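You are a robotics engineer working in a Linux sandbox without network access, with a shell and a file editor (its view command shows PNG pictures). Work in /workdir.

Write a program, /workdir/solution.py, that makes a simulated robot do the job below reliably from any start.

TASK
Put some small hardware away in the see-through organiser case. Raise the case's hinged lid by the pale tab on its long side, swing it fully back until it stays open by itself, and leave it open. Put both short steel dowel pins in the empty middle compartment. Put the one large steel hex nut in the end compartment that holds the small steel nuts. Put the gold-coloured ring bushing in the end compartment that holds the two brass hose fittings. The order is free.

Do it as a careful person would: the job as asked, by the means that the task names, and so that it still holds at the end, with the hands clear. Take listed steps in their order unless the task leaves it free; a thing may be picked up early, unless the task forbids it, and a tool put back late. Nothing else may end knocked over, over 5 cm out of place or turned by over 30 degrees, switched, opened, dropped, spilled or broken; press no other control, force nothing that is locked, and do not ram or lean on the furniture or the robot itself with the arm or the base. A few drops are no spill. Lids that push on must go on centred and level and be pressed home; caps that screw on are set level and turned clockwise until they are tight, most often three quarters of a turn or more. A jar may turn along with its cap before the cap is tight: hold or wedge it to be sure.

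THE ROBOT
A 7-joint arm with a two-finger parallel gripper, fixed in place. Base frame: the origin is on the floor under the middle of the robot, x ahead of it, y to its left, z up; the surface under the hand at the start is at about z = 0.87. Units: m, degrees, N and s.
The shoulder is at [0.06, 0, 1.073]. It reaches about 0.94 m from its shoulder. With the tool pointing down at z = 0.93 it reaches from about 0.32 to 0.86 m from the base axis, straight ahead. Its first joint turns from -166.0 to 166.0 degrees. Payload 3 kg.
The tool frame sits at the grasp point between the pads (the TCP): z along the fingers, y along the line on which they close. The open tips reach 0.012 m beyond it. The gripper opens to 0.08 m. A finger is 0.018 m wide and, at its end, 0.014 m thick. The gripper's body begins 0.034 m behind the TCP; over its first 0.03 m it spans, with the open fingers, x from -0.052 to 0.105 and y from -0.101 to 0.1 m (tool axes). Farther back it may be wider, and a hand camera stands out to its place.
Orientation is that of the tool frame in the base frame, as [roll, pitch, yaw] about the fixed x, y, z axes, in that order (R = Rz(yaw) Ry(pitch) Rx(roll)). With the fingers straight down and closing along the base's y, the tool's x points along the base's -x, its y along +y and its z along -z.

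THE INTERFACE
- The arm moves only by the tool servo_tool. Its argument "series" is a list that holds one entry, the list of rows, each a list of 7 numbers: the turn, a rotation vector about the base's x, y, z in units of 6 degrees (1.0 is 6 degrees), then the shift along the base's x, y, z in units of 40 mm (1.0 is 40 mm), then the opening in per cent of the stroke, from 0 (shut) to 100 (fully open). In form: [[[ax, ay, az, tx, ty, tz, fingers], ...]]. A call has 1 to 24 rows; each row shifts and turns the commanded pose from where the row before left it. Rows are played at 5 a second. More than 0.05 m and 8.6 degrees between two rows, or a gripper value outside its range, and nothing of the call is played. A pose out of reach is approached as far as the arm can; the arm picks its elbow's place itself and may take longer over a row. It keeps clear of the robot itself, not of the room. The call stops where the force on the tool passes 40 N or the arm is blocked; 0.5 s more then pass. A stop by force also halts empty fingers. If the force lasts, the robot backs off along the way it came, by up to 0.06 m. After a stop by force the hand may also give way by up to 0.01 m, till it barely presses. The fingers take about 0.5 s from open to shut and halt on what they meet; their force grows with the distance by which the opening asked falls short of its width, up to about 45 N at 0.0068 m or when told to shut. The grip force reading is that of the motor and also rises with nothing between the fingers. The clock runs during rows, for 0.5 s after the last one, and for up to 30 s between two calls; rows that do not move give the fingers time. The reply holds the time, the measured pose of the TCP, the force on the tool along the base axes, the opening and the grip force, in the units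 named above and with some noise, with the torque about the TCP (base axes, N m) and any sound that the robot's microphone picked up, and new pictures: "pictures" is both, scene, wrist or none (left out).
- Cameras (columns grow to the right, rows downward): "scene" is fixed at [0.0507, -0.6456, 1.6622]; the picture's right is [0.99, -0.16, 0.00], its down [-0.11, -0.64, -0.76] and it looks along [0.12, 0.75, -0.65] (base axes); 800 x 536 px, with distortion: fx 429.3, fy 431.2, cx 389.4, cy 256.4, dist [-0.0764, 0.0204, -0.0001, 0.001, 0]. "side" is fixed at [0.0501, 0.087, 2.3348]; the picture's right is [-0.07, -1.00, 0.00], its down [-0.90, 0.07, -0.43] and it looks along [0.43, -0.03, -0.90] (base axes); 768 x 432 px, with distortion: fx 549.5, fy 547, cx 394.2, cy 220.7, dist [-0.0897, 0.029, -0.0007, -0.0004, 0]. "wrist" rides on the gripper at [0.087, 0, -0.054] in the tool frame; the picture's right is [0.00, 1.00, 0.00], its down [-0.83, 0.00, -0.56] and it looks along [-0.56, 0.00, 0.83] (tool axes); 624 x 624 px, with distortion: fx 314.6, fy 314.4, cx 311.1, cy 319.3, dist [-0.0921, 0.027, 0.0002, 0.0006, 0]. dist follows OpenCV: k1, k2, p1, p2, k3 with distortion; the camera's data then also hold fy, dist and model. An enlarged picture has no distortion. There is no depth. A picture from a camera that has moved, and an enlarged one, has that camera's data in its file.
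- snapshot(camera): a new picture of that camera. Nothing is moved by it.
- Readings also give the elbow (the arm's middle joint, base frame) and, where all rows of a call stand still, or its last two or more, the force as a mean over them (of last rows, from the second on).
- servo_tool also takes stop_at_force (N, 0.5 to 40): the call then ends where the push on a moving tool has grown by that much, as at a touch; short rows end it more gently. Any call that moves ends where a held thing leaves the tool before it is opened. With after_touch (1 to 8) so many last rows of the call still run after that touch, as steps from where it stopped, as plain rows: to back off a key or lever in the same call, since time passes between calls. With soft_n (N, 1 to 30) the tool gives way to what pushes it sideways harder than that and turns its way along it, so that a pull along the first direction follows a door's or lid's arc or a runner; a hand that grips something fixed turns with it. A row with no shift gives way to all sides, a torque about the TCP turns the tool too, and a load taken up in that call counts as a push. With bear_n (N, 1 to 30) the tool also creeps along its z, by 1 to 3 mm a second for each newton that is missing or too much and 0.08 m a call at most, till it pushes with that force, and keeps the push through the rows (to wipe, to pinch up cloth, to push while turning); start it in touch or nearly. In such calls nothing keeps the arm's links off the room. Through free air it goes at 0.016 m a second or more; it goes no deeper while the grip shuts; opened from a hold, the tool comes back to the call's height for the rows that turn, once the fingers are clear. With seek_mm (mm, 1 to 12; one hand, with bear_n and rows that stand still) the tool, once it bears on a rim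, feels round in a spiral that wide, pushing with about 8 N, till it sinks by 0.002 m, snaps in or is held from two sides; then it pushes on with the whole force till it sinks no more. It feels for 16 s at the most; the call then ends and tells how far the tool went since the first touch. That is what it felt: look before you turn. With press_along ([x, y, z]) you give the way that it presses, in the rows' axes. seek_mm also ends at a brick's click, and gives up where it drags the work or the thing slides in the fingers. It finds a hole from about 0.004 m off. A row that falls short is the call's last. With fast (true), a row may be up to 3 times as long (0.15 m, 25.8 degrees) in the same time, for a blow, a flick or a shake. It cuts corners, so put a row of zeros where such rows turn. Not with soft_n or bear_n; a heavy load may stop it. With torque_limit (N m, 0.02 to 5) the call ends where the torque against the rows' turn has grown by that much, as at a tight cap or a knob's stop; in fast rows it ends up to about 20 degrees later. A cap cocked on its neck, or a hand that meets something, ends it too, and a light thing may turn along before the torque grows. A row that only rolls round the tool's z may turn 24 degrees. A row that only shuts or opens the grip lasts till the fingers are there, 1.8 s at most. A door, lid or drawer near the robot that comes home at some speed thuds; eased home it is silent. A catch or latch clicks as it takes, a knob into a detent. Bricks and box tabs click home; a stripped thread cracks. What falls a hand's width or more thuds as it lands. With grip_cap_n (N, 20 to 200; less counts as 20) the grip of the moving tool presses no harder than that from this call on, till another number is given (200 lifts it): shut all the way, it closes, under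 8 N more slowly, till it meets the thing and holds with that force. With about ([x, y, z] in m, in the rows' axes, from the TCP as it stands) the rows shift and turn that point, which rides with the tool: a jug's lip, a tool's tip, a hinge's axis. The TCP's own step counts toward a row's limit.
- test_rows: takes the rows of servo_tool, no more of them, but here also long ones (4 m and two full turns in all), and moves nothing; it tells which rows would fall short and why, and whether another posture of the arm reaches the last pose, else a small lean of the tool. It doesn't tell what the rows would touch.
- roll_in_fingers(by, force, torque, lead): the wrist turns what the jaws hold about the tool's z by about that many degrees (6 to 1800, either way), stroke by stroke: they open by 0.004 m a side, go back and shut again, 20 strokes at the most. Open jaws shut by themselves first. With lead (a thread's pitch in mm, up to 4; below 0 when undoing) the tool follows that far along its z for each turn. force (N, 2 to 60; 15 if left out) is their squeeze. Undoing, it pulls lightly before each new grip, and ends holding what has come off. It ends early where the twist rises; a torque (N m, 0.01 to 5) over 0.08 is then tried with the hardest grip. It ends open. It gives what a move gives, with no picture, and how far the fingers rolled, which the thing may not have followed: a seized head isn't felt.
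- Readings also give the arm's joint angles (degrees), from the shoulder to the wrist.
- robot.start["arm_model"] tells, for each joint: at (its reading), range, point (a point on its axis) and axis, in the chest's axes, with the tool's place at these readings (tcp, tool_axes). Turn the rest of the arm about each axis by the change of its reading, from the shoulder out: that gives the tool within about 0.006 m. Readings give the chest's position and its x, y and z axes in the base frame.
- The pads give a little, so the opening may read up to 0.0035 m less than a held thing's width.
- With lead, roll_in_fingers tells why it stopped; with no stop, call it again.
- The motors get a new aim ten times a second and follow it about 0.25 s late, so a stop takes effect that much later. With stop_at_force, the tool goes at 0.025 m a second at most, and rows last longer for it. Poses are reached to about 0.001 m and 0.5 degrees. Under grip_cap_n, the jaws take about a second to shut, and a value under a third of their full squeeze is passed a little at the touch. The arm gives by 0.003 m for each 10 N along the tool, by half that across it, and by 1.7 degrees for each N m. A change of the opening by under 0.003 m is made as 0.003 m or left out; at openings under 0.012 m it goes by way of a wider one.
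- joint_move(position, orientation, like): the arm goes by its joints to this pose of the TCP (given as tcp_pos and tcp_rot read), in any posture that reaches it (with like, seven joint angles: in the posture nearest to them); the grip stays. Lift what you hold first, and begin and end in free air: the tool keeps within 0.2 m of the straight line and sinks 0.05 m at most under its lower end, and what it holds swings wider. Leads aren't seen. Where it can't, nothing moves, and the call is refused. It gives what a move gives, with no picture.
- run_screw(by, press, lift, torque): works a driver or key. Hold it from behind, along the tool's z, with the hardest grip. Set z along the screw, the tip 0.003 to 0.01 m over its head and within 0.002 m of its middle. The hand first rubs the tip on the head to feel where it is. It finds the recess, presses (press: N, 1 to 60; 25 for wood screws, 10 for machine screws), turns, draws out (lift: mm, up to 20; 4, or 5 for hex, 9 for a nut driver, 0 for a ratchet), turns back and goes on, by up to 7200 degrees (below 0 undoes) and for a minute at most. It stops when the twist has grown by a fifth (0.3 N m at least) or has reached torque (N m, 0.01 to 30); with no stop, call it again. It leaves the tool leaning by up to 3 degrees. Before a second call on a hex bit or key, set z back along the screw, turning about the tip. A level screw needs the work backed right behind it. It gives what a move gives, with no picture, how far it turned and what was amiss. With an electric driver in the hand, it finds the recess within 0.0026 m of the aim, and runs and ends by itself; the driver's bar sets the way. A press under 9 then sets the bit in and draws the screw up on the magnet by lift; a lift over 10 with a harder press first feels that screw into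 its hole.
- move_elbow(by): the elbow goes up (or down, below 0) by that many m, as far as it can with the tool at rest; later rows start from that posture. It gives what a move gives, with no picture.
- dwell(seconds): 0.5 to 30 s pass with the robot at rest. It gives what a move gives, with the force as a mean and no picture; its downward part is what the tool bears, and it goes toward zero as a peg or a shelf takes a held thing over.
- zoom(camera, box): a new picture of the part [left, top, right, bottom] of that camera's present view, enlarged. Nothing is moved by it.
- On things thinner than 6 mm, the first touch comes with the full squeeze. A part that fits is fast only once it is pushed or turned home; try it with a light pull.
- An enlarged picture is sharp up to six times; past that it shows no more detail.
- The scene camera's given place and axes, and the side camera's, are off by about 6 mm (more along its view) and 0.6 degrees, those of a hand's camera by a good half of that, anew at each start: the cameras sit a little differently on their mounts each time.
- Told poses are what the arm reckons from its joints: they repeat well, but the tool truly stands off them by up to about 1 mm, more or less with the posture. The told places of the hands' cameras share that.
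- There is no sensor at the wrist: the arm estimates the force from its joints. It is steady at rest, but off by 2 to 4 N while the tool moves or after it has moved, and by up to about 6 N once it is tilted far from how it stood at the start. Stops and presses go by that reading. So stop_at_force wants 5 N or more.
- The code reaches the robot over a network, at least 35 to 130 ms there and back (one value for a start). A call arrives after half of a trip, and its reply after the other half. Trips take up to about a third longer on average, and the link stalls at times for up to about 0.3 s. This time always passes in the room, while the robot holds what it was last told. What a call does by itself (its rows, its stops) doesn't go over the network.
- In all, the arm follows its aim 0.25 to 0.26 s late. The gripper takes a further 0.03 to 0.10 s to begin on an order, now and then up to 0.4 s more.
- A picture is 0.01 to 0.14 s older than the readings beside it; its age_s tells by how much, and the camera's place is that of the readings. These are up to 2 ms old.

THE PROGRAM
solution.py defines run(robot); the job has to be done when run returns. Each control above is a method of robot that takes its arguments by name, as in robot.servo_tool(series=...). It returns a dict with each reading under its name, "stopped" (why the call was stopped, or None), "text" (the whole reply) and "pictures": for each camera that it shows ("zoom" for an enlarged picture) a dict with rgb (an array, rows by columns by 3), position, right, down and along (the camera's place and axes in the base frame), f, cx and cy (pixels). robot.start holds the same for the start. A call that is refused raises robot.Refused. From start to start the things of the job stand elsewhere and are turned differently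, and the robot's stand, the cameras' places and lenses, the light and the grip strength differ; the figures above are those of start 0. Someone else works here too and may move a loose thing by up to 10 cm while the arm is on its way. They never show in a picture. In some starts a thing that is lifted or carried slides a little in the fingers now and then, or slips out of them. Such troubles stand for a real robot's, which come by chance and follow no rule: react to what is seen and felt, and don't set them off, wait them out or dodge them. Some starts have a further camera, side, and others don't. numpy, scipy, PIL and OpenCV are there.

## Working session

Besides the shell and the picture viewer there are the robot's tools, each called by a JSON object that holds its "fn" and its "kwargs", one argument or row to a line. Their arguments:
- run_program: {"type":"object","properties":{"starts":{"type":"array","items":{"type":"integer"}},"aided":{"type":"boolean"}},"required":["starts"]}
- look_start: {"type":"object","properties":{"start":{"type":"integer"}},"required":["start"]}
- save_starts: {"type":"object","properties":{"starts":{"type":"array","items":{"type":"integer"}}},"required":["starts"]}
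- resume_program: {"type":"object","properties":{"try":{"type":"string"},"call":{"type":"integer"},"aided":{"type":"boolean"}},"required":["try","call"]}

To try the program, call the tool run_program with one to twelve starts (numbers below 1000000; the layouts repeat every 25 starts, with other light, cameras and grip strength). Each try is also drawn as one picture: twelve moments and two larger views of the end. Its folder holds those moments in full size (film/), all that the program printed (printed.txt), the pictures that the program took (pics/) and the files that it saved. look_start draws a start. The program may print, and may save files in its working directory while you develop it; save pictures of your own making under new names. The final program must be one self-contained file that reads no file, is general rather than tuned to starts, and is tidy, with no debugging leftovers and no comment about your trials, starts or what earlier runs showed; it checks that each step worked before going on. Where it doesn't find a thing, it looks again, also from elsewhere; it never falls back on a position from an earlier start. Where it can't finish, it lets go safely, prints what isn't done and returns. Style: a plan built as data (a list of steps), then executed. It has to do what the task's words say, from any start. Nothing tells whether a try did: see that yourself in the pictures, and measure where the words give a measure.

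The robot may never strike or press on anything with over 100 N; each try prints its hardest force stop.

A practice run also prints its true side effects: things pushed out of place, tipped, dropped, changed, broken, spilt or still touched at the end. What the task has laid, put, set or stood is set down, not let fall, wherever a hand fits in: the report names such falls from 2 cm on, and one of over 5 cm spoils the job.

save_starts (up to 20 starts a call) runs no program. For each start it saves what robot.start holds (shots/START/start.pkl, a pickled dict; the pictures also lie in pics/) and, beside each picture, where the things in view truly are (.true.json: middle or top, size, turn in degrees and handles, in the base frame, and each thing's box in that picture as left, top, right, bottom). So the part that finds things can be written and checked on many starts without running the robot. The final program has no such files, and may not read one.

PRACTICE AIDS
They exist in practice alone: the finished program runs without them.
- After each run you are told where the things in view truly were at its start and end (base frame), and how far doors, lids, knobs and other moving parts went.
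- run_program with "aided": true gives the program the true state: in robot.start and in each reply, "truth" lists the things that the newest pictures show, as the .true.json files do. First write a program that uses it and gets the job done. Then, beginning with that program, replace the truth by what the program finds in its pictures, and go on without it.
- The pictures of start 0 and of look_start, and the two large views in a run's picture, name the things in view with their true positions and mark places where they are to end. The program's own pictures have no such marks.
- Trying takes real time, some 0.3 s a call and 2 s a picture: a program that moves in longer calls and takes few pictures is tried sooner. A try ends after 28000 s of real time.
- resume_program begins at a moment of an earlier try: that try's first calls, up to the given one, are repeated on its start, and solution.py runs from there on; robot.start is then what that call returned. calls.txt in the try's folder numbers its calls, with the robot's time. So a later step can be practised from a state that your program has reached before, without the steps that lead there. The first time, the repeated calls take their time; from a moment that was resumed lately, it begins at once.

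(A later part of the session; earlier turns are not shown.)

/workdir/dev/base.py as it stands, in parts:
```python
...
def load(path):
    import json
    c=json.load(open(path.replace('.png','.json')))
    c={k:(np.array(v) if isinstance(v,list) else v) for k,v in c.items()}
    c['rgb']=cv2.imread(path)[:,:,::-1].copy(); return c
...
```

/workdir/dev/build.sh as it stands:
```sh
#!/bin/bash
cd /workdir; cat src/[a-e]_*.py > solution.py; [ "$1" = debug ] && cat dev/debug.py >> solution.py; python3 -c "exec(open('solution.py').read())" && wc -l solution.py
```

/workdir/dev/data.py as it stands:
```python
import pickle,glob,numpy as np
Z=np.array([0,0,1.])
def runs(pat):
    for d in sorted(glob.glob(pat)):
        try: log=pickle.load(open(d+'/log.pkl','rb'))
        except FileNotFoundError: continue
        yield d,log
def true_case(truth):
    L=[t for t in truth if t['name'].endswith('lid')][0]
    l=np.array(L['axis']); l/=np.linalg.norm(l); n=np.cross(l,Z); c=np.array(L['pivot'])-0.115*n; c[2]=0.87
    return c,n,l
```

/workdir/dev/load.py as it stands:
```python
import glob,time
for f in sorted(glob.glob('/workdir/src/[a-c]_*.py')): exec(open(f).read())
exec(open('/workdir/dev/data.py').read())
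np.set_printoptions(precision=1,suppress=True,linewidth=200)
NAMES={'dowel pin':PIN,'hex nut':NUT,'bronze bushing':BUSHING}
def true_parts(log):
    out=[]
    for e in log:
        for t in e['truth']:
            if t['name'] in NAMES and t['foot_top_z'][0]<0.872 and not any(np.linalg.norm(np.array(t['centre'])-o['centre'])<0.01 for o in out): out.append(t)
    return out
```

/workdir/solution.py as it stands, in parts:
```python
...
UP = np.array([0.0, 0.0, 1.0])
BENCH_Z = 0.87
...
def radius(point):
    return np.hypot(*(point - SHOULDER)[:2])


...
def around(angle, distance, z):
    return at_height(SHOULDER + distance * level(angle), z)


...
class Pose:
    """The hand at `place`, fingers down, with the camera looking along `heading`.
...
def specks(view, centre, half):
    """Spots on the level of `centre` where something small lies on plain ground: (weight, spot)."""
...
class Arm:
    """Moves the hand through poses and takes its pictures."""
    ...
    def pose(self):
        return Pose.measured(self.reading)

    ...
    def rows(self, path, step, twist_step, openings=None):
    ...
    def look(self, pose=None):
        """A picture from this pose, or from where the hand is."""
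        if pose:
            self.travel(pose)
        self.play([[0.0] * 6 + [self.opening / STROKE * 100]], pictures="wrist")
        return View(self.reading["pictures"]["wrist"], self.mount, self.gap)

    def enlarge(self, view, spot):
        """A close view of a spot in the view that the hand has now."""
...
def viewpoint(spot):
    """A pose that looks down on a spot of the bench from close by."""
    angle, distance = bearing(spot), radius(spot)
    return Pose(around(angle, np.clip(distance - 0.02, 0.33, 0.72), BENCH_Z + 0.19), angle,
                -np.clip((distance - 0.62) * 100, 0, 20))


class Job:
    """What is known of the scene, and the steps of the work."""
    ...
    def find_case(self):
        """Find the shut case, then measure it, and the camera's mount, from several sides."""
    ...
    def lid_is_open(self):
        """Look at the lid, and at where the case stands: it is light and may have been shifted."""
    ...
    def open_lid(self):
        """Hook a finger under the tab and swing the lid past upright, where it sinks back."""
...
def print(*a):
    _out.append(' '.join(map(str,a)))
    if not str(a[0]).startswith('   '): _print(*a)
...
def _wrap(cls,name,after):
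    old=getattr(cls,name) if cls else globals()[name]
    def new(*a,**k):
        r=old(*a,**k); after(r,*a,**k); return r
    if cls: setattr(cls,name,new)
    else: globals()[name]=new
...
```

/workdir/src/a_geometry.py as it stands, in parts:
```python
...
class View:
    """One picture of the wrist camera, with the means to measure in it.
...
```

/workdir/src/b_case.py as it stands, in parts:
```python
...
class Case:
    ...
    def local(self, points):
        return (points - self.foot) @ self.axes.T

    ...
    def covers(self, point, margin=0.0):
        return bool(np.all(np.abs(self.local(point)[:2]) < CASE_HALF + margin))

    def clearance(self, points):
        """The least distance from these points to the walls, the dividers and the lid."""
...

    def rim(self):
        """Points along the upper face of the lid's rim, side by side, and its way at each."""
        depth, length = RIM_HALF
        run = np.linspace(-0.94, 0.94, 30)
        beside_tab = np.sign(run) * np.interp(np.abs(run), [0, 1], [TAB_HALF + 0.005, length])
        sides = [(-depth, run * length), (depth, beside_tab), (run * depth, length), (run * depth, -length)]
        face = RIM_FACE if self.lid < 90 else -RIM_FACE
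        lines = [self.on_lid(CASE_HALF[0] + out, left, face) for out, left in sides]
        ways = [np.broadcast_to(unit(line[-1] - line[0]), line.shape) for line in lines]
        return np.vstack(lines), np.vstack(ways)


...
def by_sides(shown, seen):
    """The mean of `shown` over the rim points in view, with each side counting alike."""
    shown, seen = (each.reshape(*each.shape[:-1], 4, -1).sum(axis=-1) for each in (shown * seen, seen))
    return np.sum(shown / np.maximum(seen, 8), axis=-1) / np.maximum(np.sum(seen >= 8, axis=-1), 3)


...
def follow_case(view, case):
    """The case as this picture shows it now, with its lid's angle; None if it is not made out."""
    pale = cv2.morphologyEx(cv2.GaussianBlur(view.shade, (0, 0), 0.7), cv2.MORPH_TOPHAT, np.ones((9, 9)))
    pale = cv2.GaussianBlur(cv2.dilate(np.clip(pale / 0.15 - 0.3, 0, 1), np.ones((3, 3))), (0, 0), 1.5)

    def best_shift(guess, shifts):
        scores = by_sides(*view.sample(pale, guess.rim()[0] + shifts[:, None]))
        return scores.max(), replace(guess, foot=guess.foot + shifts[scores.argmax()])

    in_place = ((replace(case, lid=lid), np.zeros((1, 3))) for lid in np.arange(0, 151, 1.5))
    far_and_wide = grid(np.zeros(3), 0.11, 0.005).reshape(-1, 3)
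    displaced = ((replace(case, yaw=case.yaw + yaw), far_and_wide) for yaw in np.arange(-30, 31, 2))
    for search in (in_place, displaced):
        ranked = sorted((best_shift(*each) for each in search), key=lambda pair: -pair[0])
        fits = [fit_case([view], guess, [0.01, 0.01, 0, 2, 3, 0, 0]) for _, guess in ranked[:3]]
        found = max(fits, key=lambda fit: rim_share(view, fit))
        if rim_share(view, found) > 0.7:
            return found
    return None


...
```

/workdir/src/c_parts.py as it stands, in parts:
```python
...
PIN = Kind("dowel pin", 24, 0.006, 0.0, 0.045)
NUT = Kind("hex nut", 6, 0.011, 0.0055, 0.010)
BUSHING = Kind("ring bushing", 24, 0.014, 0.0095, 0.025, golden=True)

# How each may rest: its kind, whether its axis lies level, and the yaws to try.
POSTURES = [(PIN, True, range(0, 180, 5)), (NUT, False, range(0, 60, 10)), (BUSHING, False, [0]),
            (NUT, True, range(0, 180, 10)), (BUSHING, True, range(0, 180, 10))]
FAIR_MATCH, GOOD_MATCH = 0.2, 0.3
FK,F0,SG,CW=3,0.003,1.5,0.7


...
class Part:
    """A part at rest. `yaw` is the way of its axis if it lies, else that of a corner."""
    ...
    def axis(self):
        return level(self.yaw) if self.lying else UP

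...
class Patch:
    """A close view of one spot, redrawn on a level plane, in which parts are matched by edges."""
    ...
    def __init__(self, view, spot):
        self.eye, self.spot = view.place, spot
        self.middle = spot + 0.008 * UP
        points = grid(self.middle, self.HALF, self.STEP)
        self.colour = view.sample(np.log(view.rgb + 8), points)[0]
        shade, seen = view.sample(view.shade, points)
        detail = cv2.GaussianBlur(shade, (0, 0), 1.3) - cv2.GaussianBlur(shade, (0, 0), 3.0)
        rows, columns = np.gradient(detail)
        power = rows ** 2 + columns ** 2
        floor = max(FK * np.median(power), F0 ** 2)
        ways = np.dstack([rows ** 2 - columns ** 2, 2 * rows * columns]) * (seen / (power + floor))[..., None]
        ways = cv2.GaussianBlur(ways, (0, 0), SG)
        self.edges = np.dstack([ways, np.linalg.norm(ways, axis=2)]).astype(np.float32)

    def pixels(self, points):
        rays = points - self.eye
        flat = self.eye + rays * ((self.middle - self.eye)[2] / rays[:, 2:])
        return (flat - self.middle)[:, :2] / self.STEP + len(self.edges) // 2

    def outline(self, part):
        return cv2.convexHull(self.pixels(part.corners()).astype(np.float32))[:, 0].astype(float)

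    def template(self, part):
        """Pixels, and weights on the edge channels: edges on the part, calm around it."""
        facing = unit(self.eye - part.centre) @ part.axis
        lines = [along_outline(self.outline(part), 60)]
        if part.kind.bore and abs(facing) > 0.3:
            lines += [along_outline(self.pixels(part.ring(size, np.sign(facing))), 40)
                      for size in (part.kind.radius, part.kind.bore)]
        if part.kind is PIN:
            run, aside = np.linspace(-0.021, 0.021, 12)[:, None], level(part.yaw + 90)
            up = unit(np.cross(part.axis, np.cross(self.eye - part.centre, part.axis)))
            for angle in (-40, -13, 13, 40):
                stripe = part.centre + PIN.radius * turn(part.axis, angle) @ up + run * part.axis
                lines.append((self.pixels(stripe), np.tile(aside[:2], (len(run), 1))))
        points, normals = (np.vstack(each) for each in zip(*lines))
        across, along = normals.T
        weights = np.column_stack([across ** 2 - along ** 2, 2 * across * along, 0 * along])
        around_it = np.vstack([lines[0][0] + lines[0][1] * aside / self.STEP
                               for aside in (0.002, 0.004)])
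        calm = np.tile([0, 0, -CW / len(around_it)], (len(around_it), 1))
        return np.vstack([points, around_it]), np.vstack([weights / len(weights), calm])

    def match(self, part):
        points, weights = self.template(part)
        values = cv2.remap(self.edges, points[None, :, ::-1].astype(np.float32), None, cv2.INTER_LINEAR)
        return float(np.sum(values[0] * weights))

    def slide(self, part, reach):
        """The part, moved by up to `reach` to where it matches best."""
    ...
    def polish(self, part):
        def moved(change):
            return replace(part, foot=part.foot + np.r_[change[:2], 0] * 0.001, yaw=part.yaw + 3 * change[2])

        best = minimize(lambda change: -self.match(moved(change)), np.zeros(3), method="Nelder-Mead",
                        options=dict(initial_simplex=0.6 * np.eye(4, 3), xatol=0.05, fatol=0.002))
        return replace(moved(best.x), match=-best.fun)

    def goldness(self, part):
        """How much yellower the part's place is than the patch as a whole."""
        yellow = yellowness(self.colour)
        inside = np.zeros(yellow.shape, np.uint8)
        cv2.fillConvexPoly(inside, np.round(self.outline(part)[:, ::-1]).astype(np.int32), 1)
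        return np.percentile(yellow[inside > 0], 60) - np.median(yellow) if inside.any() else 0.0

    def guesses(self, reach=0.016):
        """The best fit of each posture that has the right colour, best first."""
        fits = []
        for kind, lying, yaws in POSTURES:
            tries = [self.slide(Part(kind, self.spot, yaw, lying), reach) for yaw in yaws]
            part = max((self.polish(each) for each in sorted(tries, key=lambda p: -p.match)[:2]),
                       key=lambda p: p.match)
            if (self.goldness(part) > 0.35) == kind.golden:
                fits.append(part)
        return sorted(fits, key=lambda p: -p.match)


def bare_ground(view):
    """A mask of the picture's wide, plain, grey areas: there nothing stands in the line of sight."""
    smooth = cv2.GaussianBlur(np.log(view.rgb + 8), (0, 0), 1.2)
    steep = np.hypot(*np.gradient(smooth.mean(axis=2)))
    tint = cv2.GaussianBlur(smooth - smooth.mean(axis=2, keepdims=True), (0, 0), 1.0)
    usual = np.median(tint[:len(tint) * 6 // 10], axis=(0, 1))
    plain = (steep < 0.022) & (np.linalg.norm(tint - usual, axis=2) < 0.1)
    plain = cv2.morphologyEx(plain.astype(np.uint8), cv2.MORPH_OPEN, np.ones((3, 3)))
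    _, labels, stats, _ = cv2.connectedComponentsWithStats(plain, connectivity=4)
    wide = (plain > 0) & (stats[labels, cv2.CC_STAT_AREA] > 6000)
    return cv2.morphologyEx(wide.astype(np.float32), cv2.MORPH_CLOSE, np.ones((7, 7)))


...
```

View /tmp/o.png

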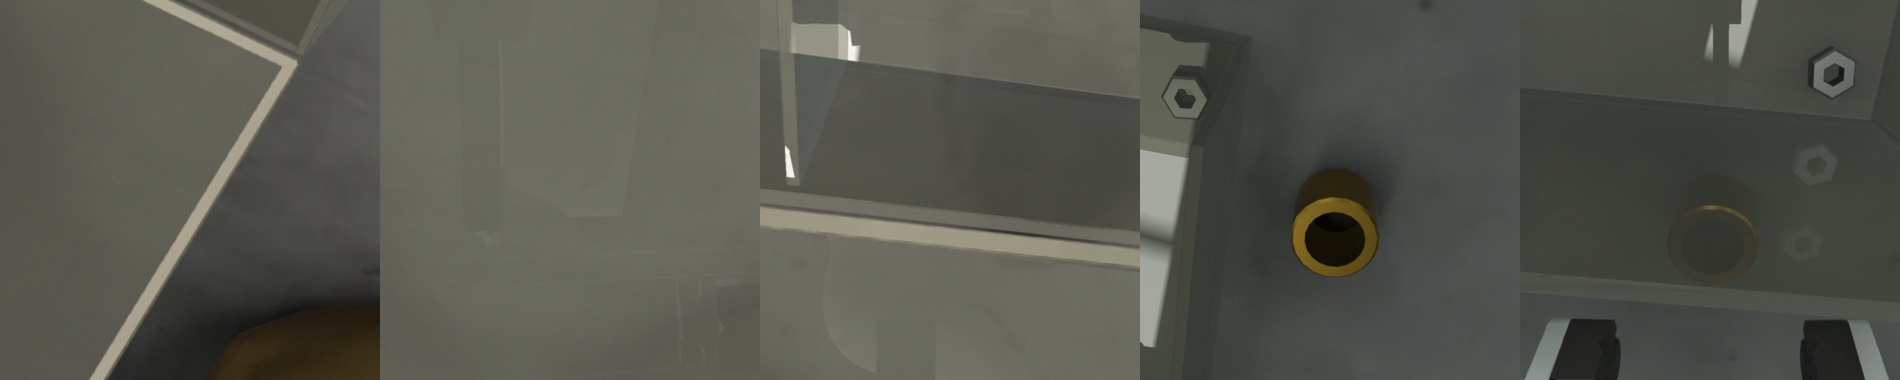

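```bash
cd /workdir; python3 - <<'E'
s=open('src/b_case.py').read()
s=s.replace('''    return np.sum(shown / np.maximum(seen, 8), axis=-1) / np.maximum(np.sum(seen >= 8, axis=-1), 3)''','''    counted = seen >= 6
    return np.sum(counted * shown / np.maximum(seen, 1), axis=-1) / np.maximum(counted.sum(axis=-1), 3)''')
s=s.replace('''    def rim(self):
''','''    def hides(self, eye, spot):
        """Whether the line of sight to a spot passes through a wall or the lid."""
        return self.clearance(np.linspace(spot + 0.008 * UP, eye, 200)) < 0.002

    def rim(self):
''')
open('src/b_case.py','w').write(s)
E
cat > dev/collect.py <<'E'

_wrap(Arm,'play',lambda r,a,rows,**k: _R.get('q') and print('   q',a.reading['joint angles'],a.reading['elbow'],'lean %.0f roll %.0f'%(a.pose.lean,a.pose.roll)))
def _run(robot):
    job=Job(robot); arm=job.arm; job.find_case(); job.lid_is_open(); _R['q']=1
    of=Arm.play
    def slow(a,rows,**k):
        for i in range(0,len(rows),8):
            r=of(a,rows[i:i+8],**k)
            if r: return r
    Arm.play=slow
    try: job.open_lid()
    except Trouble as t: print(t)
    Arm.play=of
    _R['q']=0; job.lid_is_open(); yaw=job.case.yaw; spots=[]
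    for aside,k in ((50,14),(-35,9)):
        view=arm.look(Pose(around(yaw+aside,0.46,BENCH_Z+0.41),yaw+aside))
        S=[s for _,s in specks(view,around(yaw+aside,0.56,BENCH_Z),0.42) if not job.case.covers(s) and 0.2<radius(s)<0.98 and not job.case.hides(view.place,s) and -0.3<job.case.local(s)[0]<0.22][:k]
        for s in S: arm.enlarge(view,s)
        spots+=[s for s in S if job.case.local(s)[1]>0 or job.case.local(s)[0]<0.08]
    for s in sorted(spots,key=bearing):
        arm.enlarge(arm.look(viewpoint(s)),s)
E
dev/build.sh debug; cat dev/collect.py >> solution.py
```

```text
1186 solution.py
```

{"fn": "run_program", "kwargs": {
  "starts": [27,34,38],
  "aided": true
}}

```text
start 27: the program ran to its end; ended at 138 s after 126 calls; force stops 0; side effects: none; picture: runs/012_start27/film.png
truly, at the start (base frame, m): fitting organiser box lid middle [0.465, 0.38, 0.967], turned to -0.0 degrees (shut 0.0, open 150.0); dowel pin middle [0.042, 0.704, 0.876], turned -18.0 degrees; fitting organiser box middle compartment top [0.467, 0.382, 0.873], turned -45.0 degrees; dowel pin middle [0.115, 0.841, 0.876], turned 165.0 degrees; hex nut middle [0.063, 0.779, 0.875], turned -138.0 degrees; fitting organiser box left compartment top [0.384, 0.464, 0.873], turned -45.0 degrees; bronze bushing middle [0.262, 0.537, 0.882], turned -123.0 degrees; fitting organiser box right compartment top [0.549, 0.299, 0.873], turned -45.0 degrees; hose fitting middle [0.482, 0.234, 0.891], turned -44.0 degrees; hose fitting middle [0.458, 0.258, 0.891], turned -38.0 degrees
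truly, at the end (base frame, m): fitting organiser box lid middle [0.615, 0.53, 1.037], turned to 142.9 degrees (shut 0.0, open 150.0); dowel pin middle [0.042, 0.704, 0.876], turned -18.0 degrees; fitting organiser box middle compartment top [0.467, 0.383, 0.873], turned -45.0 degrees; dowel pin middle [0.115, 0.841, 0.876], turned 165.0 degrees; hex nut middle [0.063, 0.779, 0.875], turned -138.0 degrees; bronze bushing middle [0.262, 0.537, 0.882], turned -123.0 degrees; fitting organiser box right compartment top [0.549, 0.3, 0.873], turned -45.0 degrees; try square middle [-0.046, 0.887, 0.874], turned -125.0 degrees; oily rag middle [-0.128, 1.019, 0.873], its own corners [[-0.159, 1.106, 0.871], [-0.162, 1.101, 0.873], [-0.158, 1.1, 0.874], [-0.154, 1.102, 0.876]], 27% lying open; dial indicator middle [0.224, 0.864, 0.88], turned -135.0 degrees; left wing nut middle [0.311, 0.707, 0.897], turned -45.0 degrees; oilstone middle [0.191, 0.983, 0.88], turned -75.0 degrees
truly, parts that move: fitting organiser box lid turns from 0 (shut) to 150 (open) degrees: -0 at the start, -0 to 142.9 on the way, 142.9 at the end; red tool cabinet top drawer slides from 0 (shut) to 344 (open) mm: 0 at the start, 0 to 0 on the way, 0 at the end; red tool cabinet second drawer slides from 0 (shut) to 344 (open) mm: 0 at the start, 0 to 0 on the way, 0 at the end

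start 34: the program ran to its end; ended at 130 s after 121 calls; force stops 0; side effects: none; picture: runs/012_start34/film.png
truly, at the start (base frame, m): fitting organiser box lid middle [0.548, -0.11, 0.967], turned to -0.0 degrees (shut 0.0, open 150.0); dowel pin middle [0.504, 0.439, 0.876], turned -64.0 degrees; fitting organiser box middle compartment top [0.55, -0.11, 0.873], turned -90.0 degrees; dowel pin middle [0.7, 0.628, 0.876], turned -127.0 degrees; hex nut middle [0.524, 0.343, 0.875], turned -102.0 degrees; fitting organiser box left compartment top [0.55, 0.007, 0.873], turned -90.0 degrees; bronze bushing middle [0.397, 0.327, 0.882], turned -151.0 degrees; fitting organiser box right compartment top [0.55, -0.227, 0.873], turned -90.0 degrees; steel parallel middle [0.872, 0.052, 1.268], turned -89.0 degrees; quick-change holder middle [0.88, -0.28, 1.293], turned -91.0 degrees; plastic case middle [0.925, -0.121, 1.285], turned -92.0 degrees
truly, at the end (base frame, m): fitting organiser box lid middle [0.759, -0.11, 1.037], turned to 142.9 degrees (shut 0.0, open 150.0); dowel pin middle [0.504, 0.439, 0.876], turned -64.0 degrees; fitting organiser box middle compartment top [0.55, -0.11, 0.873], turned -90.0 degrees; dowel pin middle [0.7, 0.628, 0.876], turned -127.0 degrees; hex nut middle [0.524, 0.343, 0.875], turned -102.0 degrees; fitting organiser box left compartment top [0.551, 0.007, 0.873], turned -90.0 degrees; bronze bushing middle [0.397, 0.327, 0.882], turned -151.0 degrees; fitting organiser box right compartment top [0.55, -0.226, 0.873], turned -90.0 degrees; try square middle [0.545, 0.609, 0.874], turned -170.0 degrees; oily rag middle [0.58, 0.76, 0.873], its own corners [[0.62, 0.844, 0.871], [0.614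, 0.843, 0.873], [0.616, 0.84, 0.874], [0.62, 0.838, 0.876]], 27% lying open; dial indicator middle [0.72, 0.403, 0.88], turned -180.0 degrees; oilstone middle [0.78, 0.51, 0.88], turned -120.0 degrees; sponge middle [0.78, 0.75, 0.886]; left wing nut middle [0.67, 0.23, 0.897], turned -90.0 degrees
truly, parts that move: fitting organiser box lid turns from 0 (shut) to 150 (open) degrees: -0 at the start, -0 to 142.9 on the way, 142.9 at the end; red tool cabinet top drawer slides from 0 (shut) to 344 (open) mm: 0 at the start, 0 to 0 on the way, 0 at the end

start 38: the program ran to its end; ended at 136 s after 121 calls; force stops 0; side effects: none; picture: runs/012_start38/film.png
truly, at the start (base frame, m): fitting organiser box lid middle [0.598, -0.11, 0.967], turned to -0.0 degrees (shut 0.0, open 150.0); dowel pin middle [0.441, 0.239, 0.876], turned 169.0 degrees; dowel pin middle [0.655, 0.355, 0.876], turned 10.0 degrees; hex nut middle [0.641, 0.311, 0.875], turned -150.0 degrees; fitting organiser box left compartment top [0.6, 0.007, 0.873], turned -90.0 degrees; bronze bushing middle [0.496, 0.293, 0.882], turned 11.0 degrees; fitting organiser box right compartment top [0.6, -0.227, 0.873], turned -90.0 degrees; steel parallel middle [0.922, 0.052, 1.268], turned -89.0 degrees
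truly, at the end (base frame, m): fitting organiser box lid middle [0.809, -0.11, 1.037], turned to 142.9 degrees (shut 0.0, open 150.0); dowel pin middle [0.441, 0.239, 0.876], turned 169.0 degrees; fitting organiser box middle compartment top [0.6, -0.11, 0.873], turned -90.0 degrees; dowel pin middle [0.655, 0.355, 0.876], turned 10.0 degrees; hex nut middle [0.641, 0.311, 0.875], turned -150.0 degrees; fitting organiser box left compartment top [0.6, 0.007, 0.873], turned -90.0 degrees; bronze bushing middle [0.496, 0.293, 0.882], turned 11.0 degrees; fitting organiser box right compartment top [0.6, -0.226, 0.873], turned -90.0 degrees; try square middle [0.595, 0.609, 0.874], turned -170.0 degrees; oily rag middle [0.63, 0.76, 0.873], its own corners [[0.67, 0.844, 0.871], [0.664, 0.843, 0.873], [0.666, 0.84, 0.874], [0.67, 0.838, 0.876]], 27% lying open; dial indicator middle [0.77, 0.403, 0.88], turned -180.0 degrees; oilstone middle [0.83, 0.51, 0.88], turned -120.0 degrees; sponge middle [0.83, 0.75, 0.886]; left wing nut middle [0.72, 0.23, 0.897], turned -90.0 degrees
truly, parts that move: fitting organiser box lid turns from 0 (shut) to 150 (open) degrees: -0 at the start, -0 to 142.9 on the way, 142.9 at the end; red tool cabinet top drawer slides from 0 (shut) to 344 (open) mm: 0 at the start, 0 to 0 on the way, 0 at the end; red tool cabinet second drawer slides from 0 (shut) to 344 (open) mm: 0 at the start, 0 to 0 on the way, 0 at the end
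```

```bash
cd /workdir; grep "   q" runs/012_start27/debug.txt | cut -c1-130; echo; grep "   q" runs/012_start34/debug.txt | cut -c1-130 | sed -n '1p;4p;7p;9p;11p;13p'
cat > dev/zooms.py <<'E'
exec(open('/workdir/dev/load.py').read())
def labelled(pats=('runs/011_*','runs/012_*')):
    out=[]
    for pat in pats:
      for d in sorted(glob.glob(pat)):
        for i,e in enumerate(pickle.load(open(d+'/zooms.pkl','rb'))):
            T=[t for t in e['truth'] or [] if t['name'] in NAMES and t['size'][0]>0.02 and np.linalg.norm((np.array(t['centre'])-e['spot'])[:2])<0.021]
            e['t']=min(T,key=lambda t:np.linalg.norm((np.array(t['centre'])-e['spot'])[:2])) if T else None
            e['id']=d[5:]+':%d'%i; e['d']=np.linalg.norm(e['eye']-e['spot']); e['pic']['rgb']=e['pic']['rgb'].astype(np.uint8); out.append(e)
    return out
def patch(e): return Patch(View(e['pic'],e['mount'],e['gap']),e['spot'])
E
cat > /tmp/t9.py <<'E'
exec(open('dev/zooms.py').read())
D=labelled(); print(len(D),sum(e['t'] is not None for e in D))
P=[e for e in D if e['t'] and e['t']['name']=='dowel pin' and e['d']<0.35]; ims=[]
for e in P:
    p=patch(e); g=[g for g in p.guesses() if g.kind is PIN][0]; e['m']=g.match; e['p']=p; e['g']=g
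P.sort(key=lambda e:e['m'])
for e in P[:16]:
    p=e['p']; a=np.clip((np.exp(p.colour)-8)[:,:,::-1]*1.5,0,255).astype(np.uint8)[120:360,120:360].copy(); b=np.dstack([p.edges[...,2]*255]*3).astype(np.uint8)
    cv2.polylines(b,[p.outline(e['g'])[:,::-1].round().astype(np.int32)],True,(0,0,255),1); b=b[120:360,120:360].copy()
    cv2.putText(a,'%.2f d%.2f'%(e['m'],e['d']),(3,14),0,0.5,(0,255,255),1); ims.append(np.vstack([a,b]))
cv2.imwrite('/tmp/o.png',np.vstack([np.hstack(ims[i:i+8]) for i in (0,8)]))
E
python3 /tmp/t9.py
```

```text
   q [40.1, -22.1, 2.4, 123.9, 1.6, 60.4, -3.0] [0.0251, -0.0249, 1.397] lean -18 roll 0
   q [35.2, -13.1, 6.3, 113.1, 3.0, 82.8, 25.9] [0.0612, 0.0123, 1.3988] lean 3 roll -0
   q [30.5, -8.8, 2.6, 113.2, 21.6, 92.8, 50.0] [0.087, 0.02, 1.398] lean 27 roll -0
   q [26.7, -13.8, -1.5, 126.8, 41.6, 86.7, 60.6] [0.0648, 0.0, 1.4001] lean 45 roll 0
   q [34.8, -26.7, -10.2, 158.4, 78.0, 56.1, -6.0] [0.011, -0.0521, 1.3919] lean 45 roll -52
   q [36.4, -15.8, -15.3, 162.1, 94.2, 61.7, -37.6] [0.065, -0.0229, 1.3991] lean 45 roll -65
   q [37.8, -9.9, -14.1, 156.2, 96.9, 61.8, -37.3] [0.0921, -0.001, 1.3977] lean 45 roll -65
   q [37.2, -18.2, -12.1, 155.0, 90.1, 58.1, -23.6] [0.0531, -0.027, 1.3979] lean 45 roll -62
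   q [38.1, -21.7, -7.4, 145.7, 73.7, 50.7, 8.2] [0.0342, -0.0329, 1.3968] lean 41 roll -49
   q [32.9, -16.0, 3.4, 130.5, 47.2, 45.7, 45.4] [0.0509, 0.0001, 1.3988] lean 26 roll -34
   q [29.8, -1.1, 10.4, 107.1, 17.4, 53.1, 75.3] [0.118, 0.0501, 1.3909] lean 12 roll -23
   q [32.6, 14.8, 11.3, 87.6, 3.9, 51.4, 85.3] [0.1849, 0.099, 1.358] lean 5 roll -27
   q [33.0, 17.8, 11.3, 85.8, 3.5, 46.2, 85.1] [0.1969, 0.1077, 1.3492] lean 5 roll -31
   q [30.5, -0.2, 11.4, 103.4, 9.0, 46.4, 81.6] [0.12, 0.054, 1.3891] lean 5 roll -31
   q [30.5, -0.3, 11.4, 103.4, 9.0, 46.5, 81.6] [0.12, 0.054, 1.3891] lean 5 roll -31

   q [-3.2, -32.1, -10.1, 131.4, -2.0, 62.6, -12.2] [-0.0401, -0.0089, 1.3841] lean -18 roll 0
   q [-19.2, -17.3, -14.2, 128.5, 33.1, 94.6, 52.9] [0.0358, -0.0132, 1.3979] lean 45 roll -0
   q [-8.0, -13.3, -34.7, 157.6, 75.8, 69.4, -35.6] [0.047, -0.0461, 1.3958] lean 45 roll -65
   q [-11.7, -27.7, -20.4, 148.9, 59.8, 60.7, 6.8] [-0.023, -0.012, 1.3889] lean 40 roll -49
   q [-17.5, -9.6, 1.9, 115.8, 21.2, 56.2, 62.9] [0.0879, -0.006, 1.3981] lean 11 roll -23
   q [-15.7, 7.1, 5.0, 99.3, 13.6, 45.1, 70.4] [0.178, -0.0261, 1.3759] lean 5 roll -31
258 134
```

View /tmp/o.png

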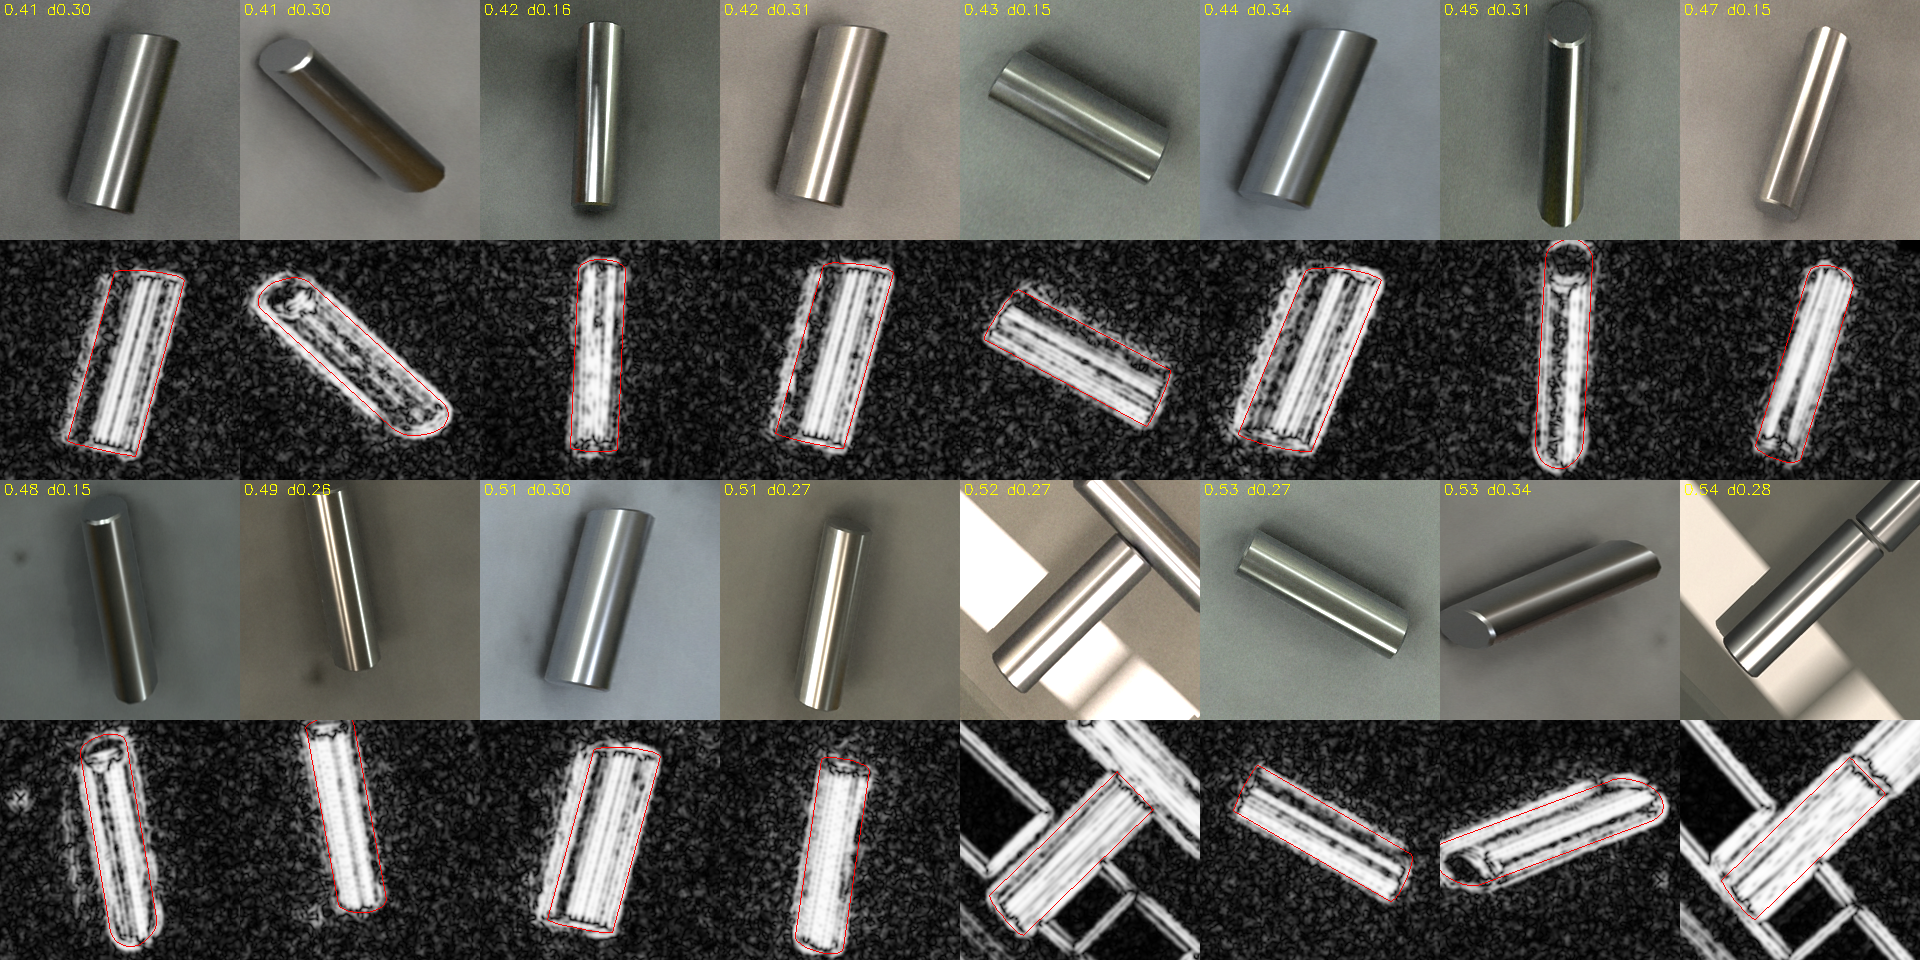

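```bash
cd /workdir; sed -n 1,22p runs/011_start2/calls.txt | tr '\n' ';'; echo; sed -n 1,22p runs/011_start1/calls.txt | tr '\n' ';'; echo
cat > /tmp/t10.py <<'E'
exec(open('dev/zooms.py').read())
import sys
D=labelled(); half=int(sys.argv[1]); R=[]
for e in D[half::2]:
    G=patch(e).guesses(); R.append((e['id'],e['d'],e['t'] and e['t']['name'],e['t'] and e['t']['centre'],[(g.kind.name,g.lying,g.match,g.centre) for g in G]))
pickle.dump(R,open('/tmp/r%d.pkl'%half,'wb'))
E
cat > /tmp/t11.py <<'E'
import pickle,numpy as np
R=pickle.load(open('/tmp/r0.pkl','rb'))+pickle.load(open('/tmp/r1.pkl','rb'))
N={'dowel pin':('dowel pin',True),'hex nut':('hex nut',False),'bronze bushing':('ring bushing',False)}
for near in (True,False):
    S=[r for r in R if (r[1]<0.37)==near]; print('near' if near else 'far')
    for n,k in N.items():
        m=[([g for g in r[4] if g[:2]==k]+[(0,0,0,np.zeros(3))])[0] for r in S if r[2]==n]; c=[r[3] for r in S if r[2]==n]
        err=[np.linalg.norm((g[3]-x)[:2])*1000 for g,x in zip(m,c) if g[2]>0]
        print('  +',n,len(m),np.round(sorted(g[2] for g in m if g[2]>0)[:5],2),'median %.2f'%np.median([g[2] for g in m]),'none',sum(g[2]==0 for g in m),'err',np.round(np.percentile(err,[50,90,100]),1))
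    for k in list(N.values())+[('hex nut',True),('ring bushing',True)]:
        m=sorted([(round(float(g[2]),2),r[0][4:],(r[2] or '')[:3]) for r in S if N.get(r[2])!=k for g in r[4] if g[:2]==k],reverse=True)
        print('  -',k,m[:4])
E
python3 /tmp/t10.py 0 & python3 /tmp/t10.py 1; wait; python3 /tmp/t11.py
```

```text
1 5.2 s servo_tool;2 6.0 s servo_tool;3 9.7 s servo_tool;4 10.4 s servo_tool;5 16.6 s servo_tool;6 17.4 s servo_tool;7 21.2 s servo_tool;8 22.0 s servo_tool;9 25.8 s servo_tool;10 26.6 s servo_tool;11 28.8 s servo_tool;12 29.6 s servo_tool;13 34.7 s servo_tool;14 35.5 s servo_tool;15 36.0 s test_rows;16 36.8 s servo_tool;17 42.0 s servo_tool;18 45.1 s servo_tool;19 46.9 s servo_tool;20 52.3 s servo_tool;21 56.8 s servo_tool;22 58.8 s servo_tool;
1 5.2 s servo_tool;2 6.1 s servo_tool;3 9.9 s servo_tool;4 10.8 s servo_tool;5 16.1 s servo_tool;6 16.9 s servo_tool;7 20.8 s servo_tool;8 21.6 s servo_tool;9 25.5 s servo_tool;10 26.3 s servo_tool;11 28.6 s servo_tool;12 29.4 s servo_tool;13 34.7 s servo_tool;14 35.6 s servo_tool;15 36.2 s test_rows;16 37.0 s servo_tool;17 42.3 s servo_tool;18 45.5 s servo_tool;19 47.3 s servo_tool;20 52.8 s servo_tool;21 57.0 s servo_tool;22 59.1 s dwell;
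near
  + dowel pin 44 [0.41 0.41 0.42 0.42 0.43] median 0.55 none 0 err [0.9 1.6 3.4]
  + hex nut 21 [0.46 0.47 0.47 0.5  0.51] median 0.56 none 0 err [0.8 1.3 1.7]
  + bronze bushing 34 [0.6  0.62 0.64 0.65 0.65] median 0.67 none 8 err [0.8 1.3 2. ]
  - ('dowel pin', True) [(0.33, 'start5:21', ''), (0.33, 'start5:18', ''), (0.33, 'start5:15', ''), (0.33, 'start5:14', '')]
  - ('hex nut', False) [(0.15, 'start38:28', ''), (0.14, 'start34:30', ''), (0.13, 'start38:30', ''), (0.13, 'start27:30', '')]
  - ('ring bushing', False) [(0.16, 'start38:24', ''), (0.12, 'start34:23', ''), (0.08, 'start27:25', ''), (0.03, 'start34:35', '')]
  - ('hex nut', True) [(0.37, 'start34:38', 'dow'), (0.35, 'start3:18', 'dow'), (0.34, 'start3:12', 'dow'), (0.33, 'start7:7', 'hex')]
  - ('ring bushing', True) [(0.43, 'start1:3', 'bro'), (0.42, 'start5:3', 'bro'), (0.38, 'start3:3', 'bro'), (0.37, 'start7:3', 'bro')]
far
  + dowel pin 17 [0.38 0.41 0.41 0.43 0.45] median 0.49 none 0 err [1.3 1.9 3.7]
  + hex nut 9 [0.41 0.51 0.52 0.52 0.52] median 0.52 none 0 err [0.8 1.4 1.8]
  + bronze bushing 9 [0.6  0.61 0.63 0.65 0.65] median 0.65 none 0 err [1.3 1.7 2.1]
  - ('dowel pin', True) [(0.42, 'start38:22', ''), (0.38, 'start34:17', ''), (0.33, 'start5:12', ''), (0.33, 'start27:19', '')]
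  - ('hex nut', False) [(0.15, 'start38:17', ''), (0.13, 'start38:15', ''), (0.13, 'start14:25', ''), (0.12, 'start34:5', '')]
  - ('ring bushing', False) [(0.17, 'start38:16', ''), (0.15, 'start34:15', ''), (0.1, 'start27:16', ''), (0.02, 'start27:20', '')]
  - ('hex nut', True) [(0.3, 'start7:4', 'hex'), (0.3, 'start34:3', 'dow'), (0.29, 'start38:20', ''), (0.28, 'start34:1', 'hex')]
  - ('ring bushing', True) [(0.35, 'start1:0', 'bro'), (0.32, 'start5:0', 'bro'), (0.32, 'start38:18', ''), (0.31, 'start34:0', 'bro')]
```

```bash
cd /workdir; python3 - <<'E'
s=open('src/c_parts.py').read()
s=s.replace("FAIR_MATCH, GOOD_MATCH = 0.2, 0.3\nFK,F0,SG,CW=3,0.003,1.5,0.7\n","FAIR_MATCH, GOOD_MATCH = 0.22, 0.3\n")
s=s.replace("max(FK * np.median(power), F0 ** 2)","max(3 * np.median(power), 0.003 ** 2)").replace("(0, 0), SG)","(0, 0), 1.5)").replace("-CW / len","-0.7 / len")
old=s[s.index("# How each may rest"):s.index("FAIR_MATCH, GOOD")]
s=s.replace(old,'''# How each may rest: its kind, whether its axis lies level, the yaws to try, and the handicap
# of a posture that it takes only after a fall.
POSTURES = [(PIN, True, range(0, 180, 5), 0.0), (NUT, False, range(0, 60, 10), 0.0), (BUSHING, False, [0], 0.0),
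            (NUT, True, range(0, 180, 10), 0.1), (BUSHING, True, range(0, 180, 10), 0.08)]
''')
old=s[s.index("    def guesses("):s.index("def bare_ground")]
s=s.replace(old,'''    def overrun(self, part):
        """A penalty for lines that go on past a lying part's ends, as those of a rod or a rim do."""
        way = part.axis[:2]
        outline = self.outline(part)
        middle = outline.mean(axis=0)
        across = np.ptp(outline @ (way[::-1] * [1, -1]))
        lengthwise = np.array([way[1] ** 2 - way[0] ** 2, -2 * way[0] * way[1], 0])
        ends = []
        for out in (way, -way):
            ahead = np.max((outline - middle) @ out) + np.array([0.003, 0.0045, 0.006]) / self.STEP
            aside = np.linspace(-0.5, 0.5, 15) * across
            points = middle + ahead[:, None, None] * out + aside[:, None] * (way[::-1] * [1, -1])
            ends.append(np.sort(np.mean(self.edges_at(points) @ lengthwise, axis=0))[-6:].mean())
        return np.maximum(np.sort(ends) - 0.3, 0) @ [0.5, 0.25]

    def guesses(self, reach=0.018):
        """The best fit of each posture that has the right colour, best first."""
        fits = []
        for kind, lying, yaws, handicap in POSTURES:
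            tries = [self.slide(Part(kind, self.spot, yaw, lying), reach) for yaw in yaws]
            part = max((self.polish(each) for each in sorted(tries, key=lambda p: -p.match)[:2]),
                       key=lambda p: p.match)
            if (self.goldness(part) > 0.35) == kind.golden:
                fits.append(replace(part, match=part.match - handicap - lying * self.overrun(part)))
        return sorted(fits, key=lambda p: -p.match)


''')
s=s.replace('''    def match(self, part):
        points, weights = self.template(part)
        values = cv2.remap(self.edges, points[None, :, ::-1].astype(np.float32), None, cv2.INTER_LINEAR)
        return float(np.sum(values[0] * weights))
''','''    def edges_at(self, pixels):
        return cv2.remap(self.edges, pixels[..., ::-1].astype(np.float32), None, cv2.INTER_LINEAR)

    def match(self, part):
        points, weights = self.template(part)
        return float(np.sum(self.edges_at(points[None]) * weights))
''')
open('src/c_parts.py','w').write(s)
E
python3 /tmp/t10.py 0 & python3 /tmp/t10.py 1; wait; python3 /tmp/t11.py
```

```text
near
  + dowel pin 44 [0.38 0.41 0.41 0.42 0.42] median 0.54 none 0 err [ 0.9  1.7 28.2]
  + hex nut 21 [0.46 0.47 0.47 0.5  0.51] median 0.56 none 0 err [0.8 1.3 1.7]
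  + bronze bushing 34 [0.6  0.62 0.64 0.65 0.65] median 0.67 none 8 err [0.8 1.3 2. ]
  - ('dowel pin', True) [(0.17, 'start34:25', ''), (0.14, 'start38:34', ''), (0.14, 'start38:30', ''), (0.14, 'start38:29', '')]
  - ('hex nut', False) [(0.15, 'start38:28', ''), (0.14, 'start34:30', ''), (0.13, 'start38:30', ''), (0.13, 'start27:30', '')]
  - ('ring bushing', False) [(0.16, 'start38:24', ''), (0.11, 'start34:23', ''), (0.08, 'start27:25', ''), (0.03, 'start34:35', '')]
  - ('hex nut', True) [(0.27, 'start34:38', 'dow'), (0.25, 'start3:18', 'dow'), (0.24, 'start3:12', 'dow'), (0.23, 'start7:7', 'hex')]
  - ('ring bushing', True) [(0.35, 'start1:3', 'bro'), (0.34, 'start5:3', 'bro'), (0.27, 'start3:3', 'bro'), (0.27, 'start14:7', 'bro')]
far
  + dowel pin 17 [0.38 0.41 0.41 0.43 0.45] median 0.49 none 0 err [1.3 1.9 3.7]
  + hex nut 9 [0.41 0.51 0.52 0.52 0.52] median 0.52 none 0 err [0.8 1.4 1.8]
  + bronze bushing 9 [0.6  0.61 0.63 0.65 0.65] median 0.65 none 0 err [1.3 1.7 2.1]
  - ('dowel pin', True) [(0.29, 'start38:22', ''), (0.25, 'start34:17', ''), (0.22, 'start27:17', ''), (0.21, 'start27:19', '')]
  - ('hex nut', False) [(0.15, 'start38:17', ''), (0.13, 'start38:15', ''), (0.13, 'start14:25', ''), (0.12, 'start34:5', '')]
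  - ('ring bushing', False) [(0.17, 'start38:16', ''), (0.15, 'start34:15', ''), (0.1, 'start27:16', ''), (0.03, 'start38:11', '')]
  - ('hex nut', True) [(0.2, 'start7:4', 'hex'), (0.2, 'start34:3', 'dow'), (0.19, 'start38:20', ''), (0.18, 'start34:1', 'hex')]
  - ('ring bushing', True) [(0.27, 'start1:0', 'bro'), (0.24, 'start5:0', 'bro'), (0.24, 'start38:18', ''), (0.23, 'start34:0', 'bro')]
```

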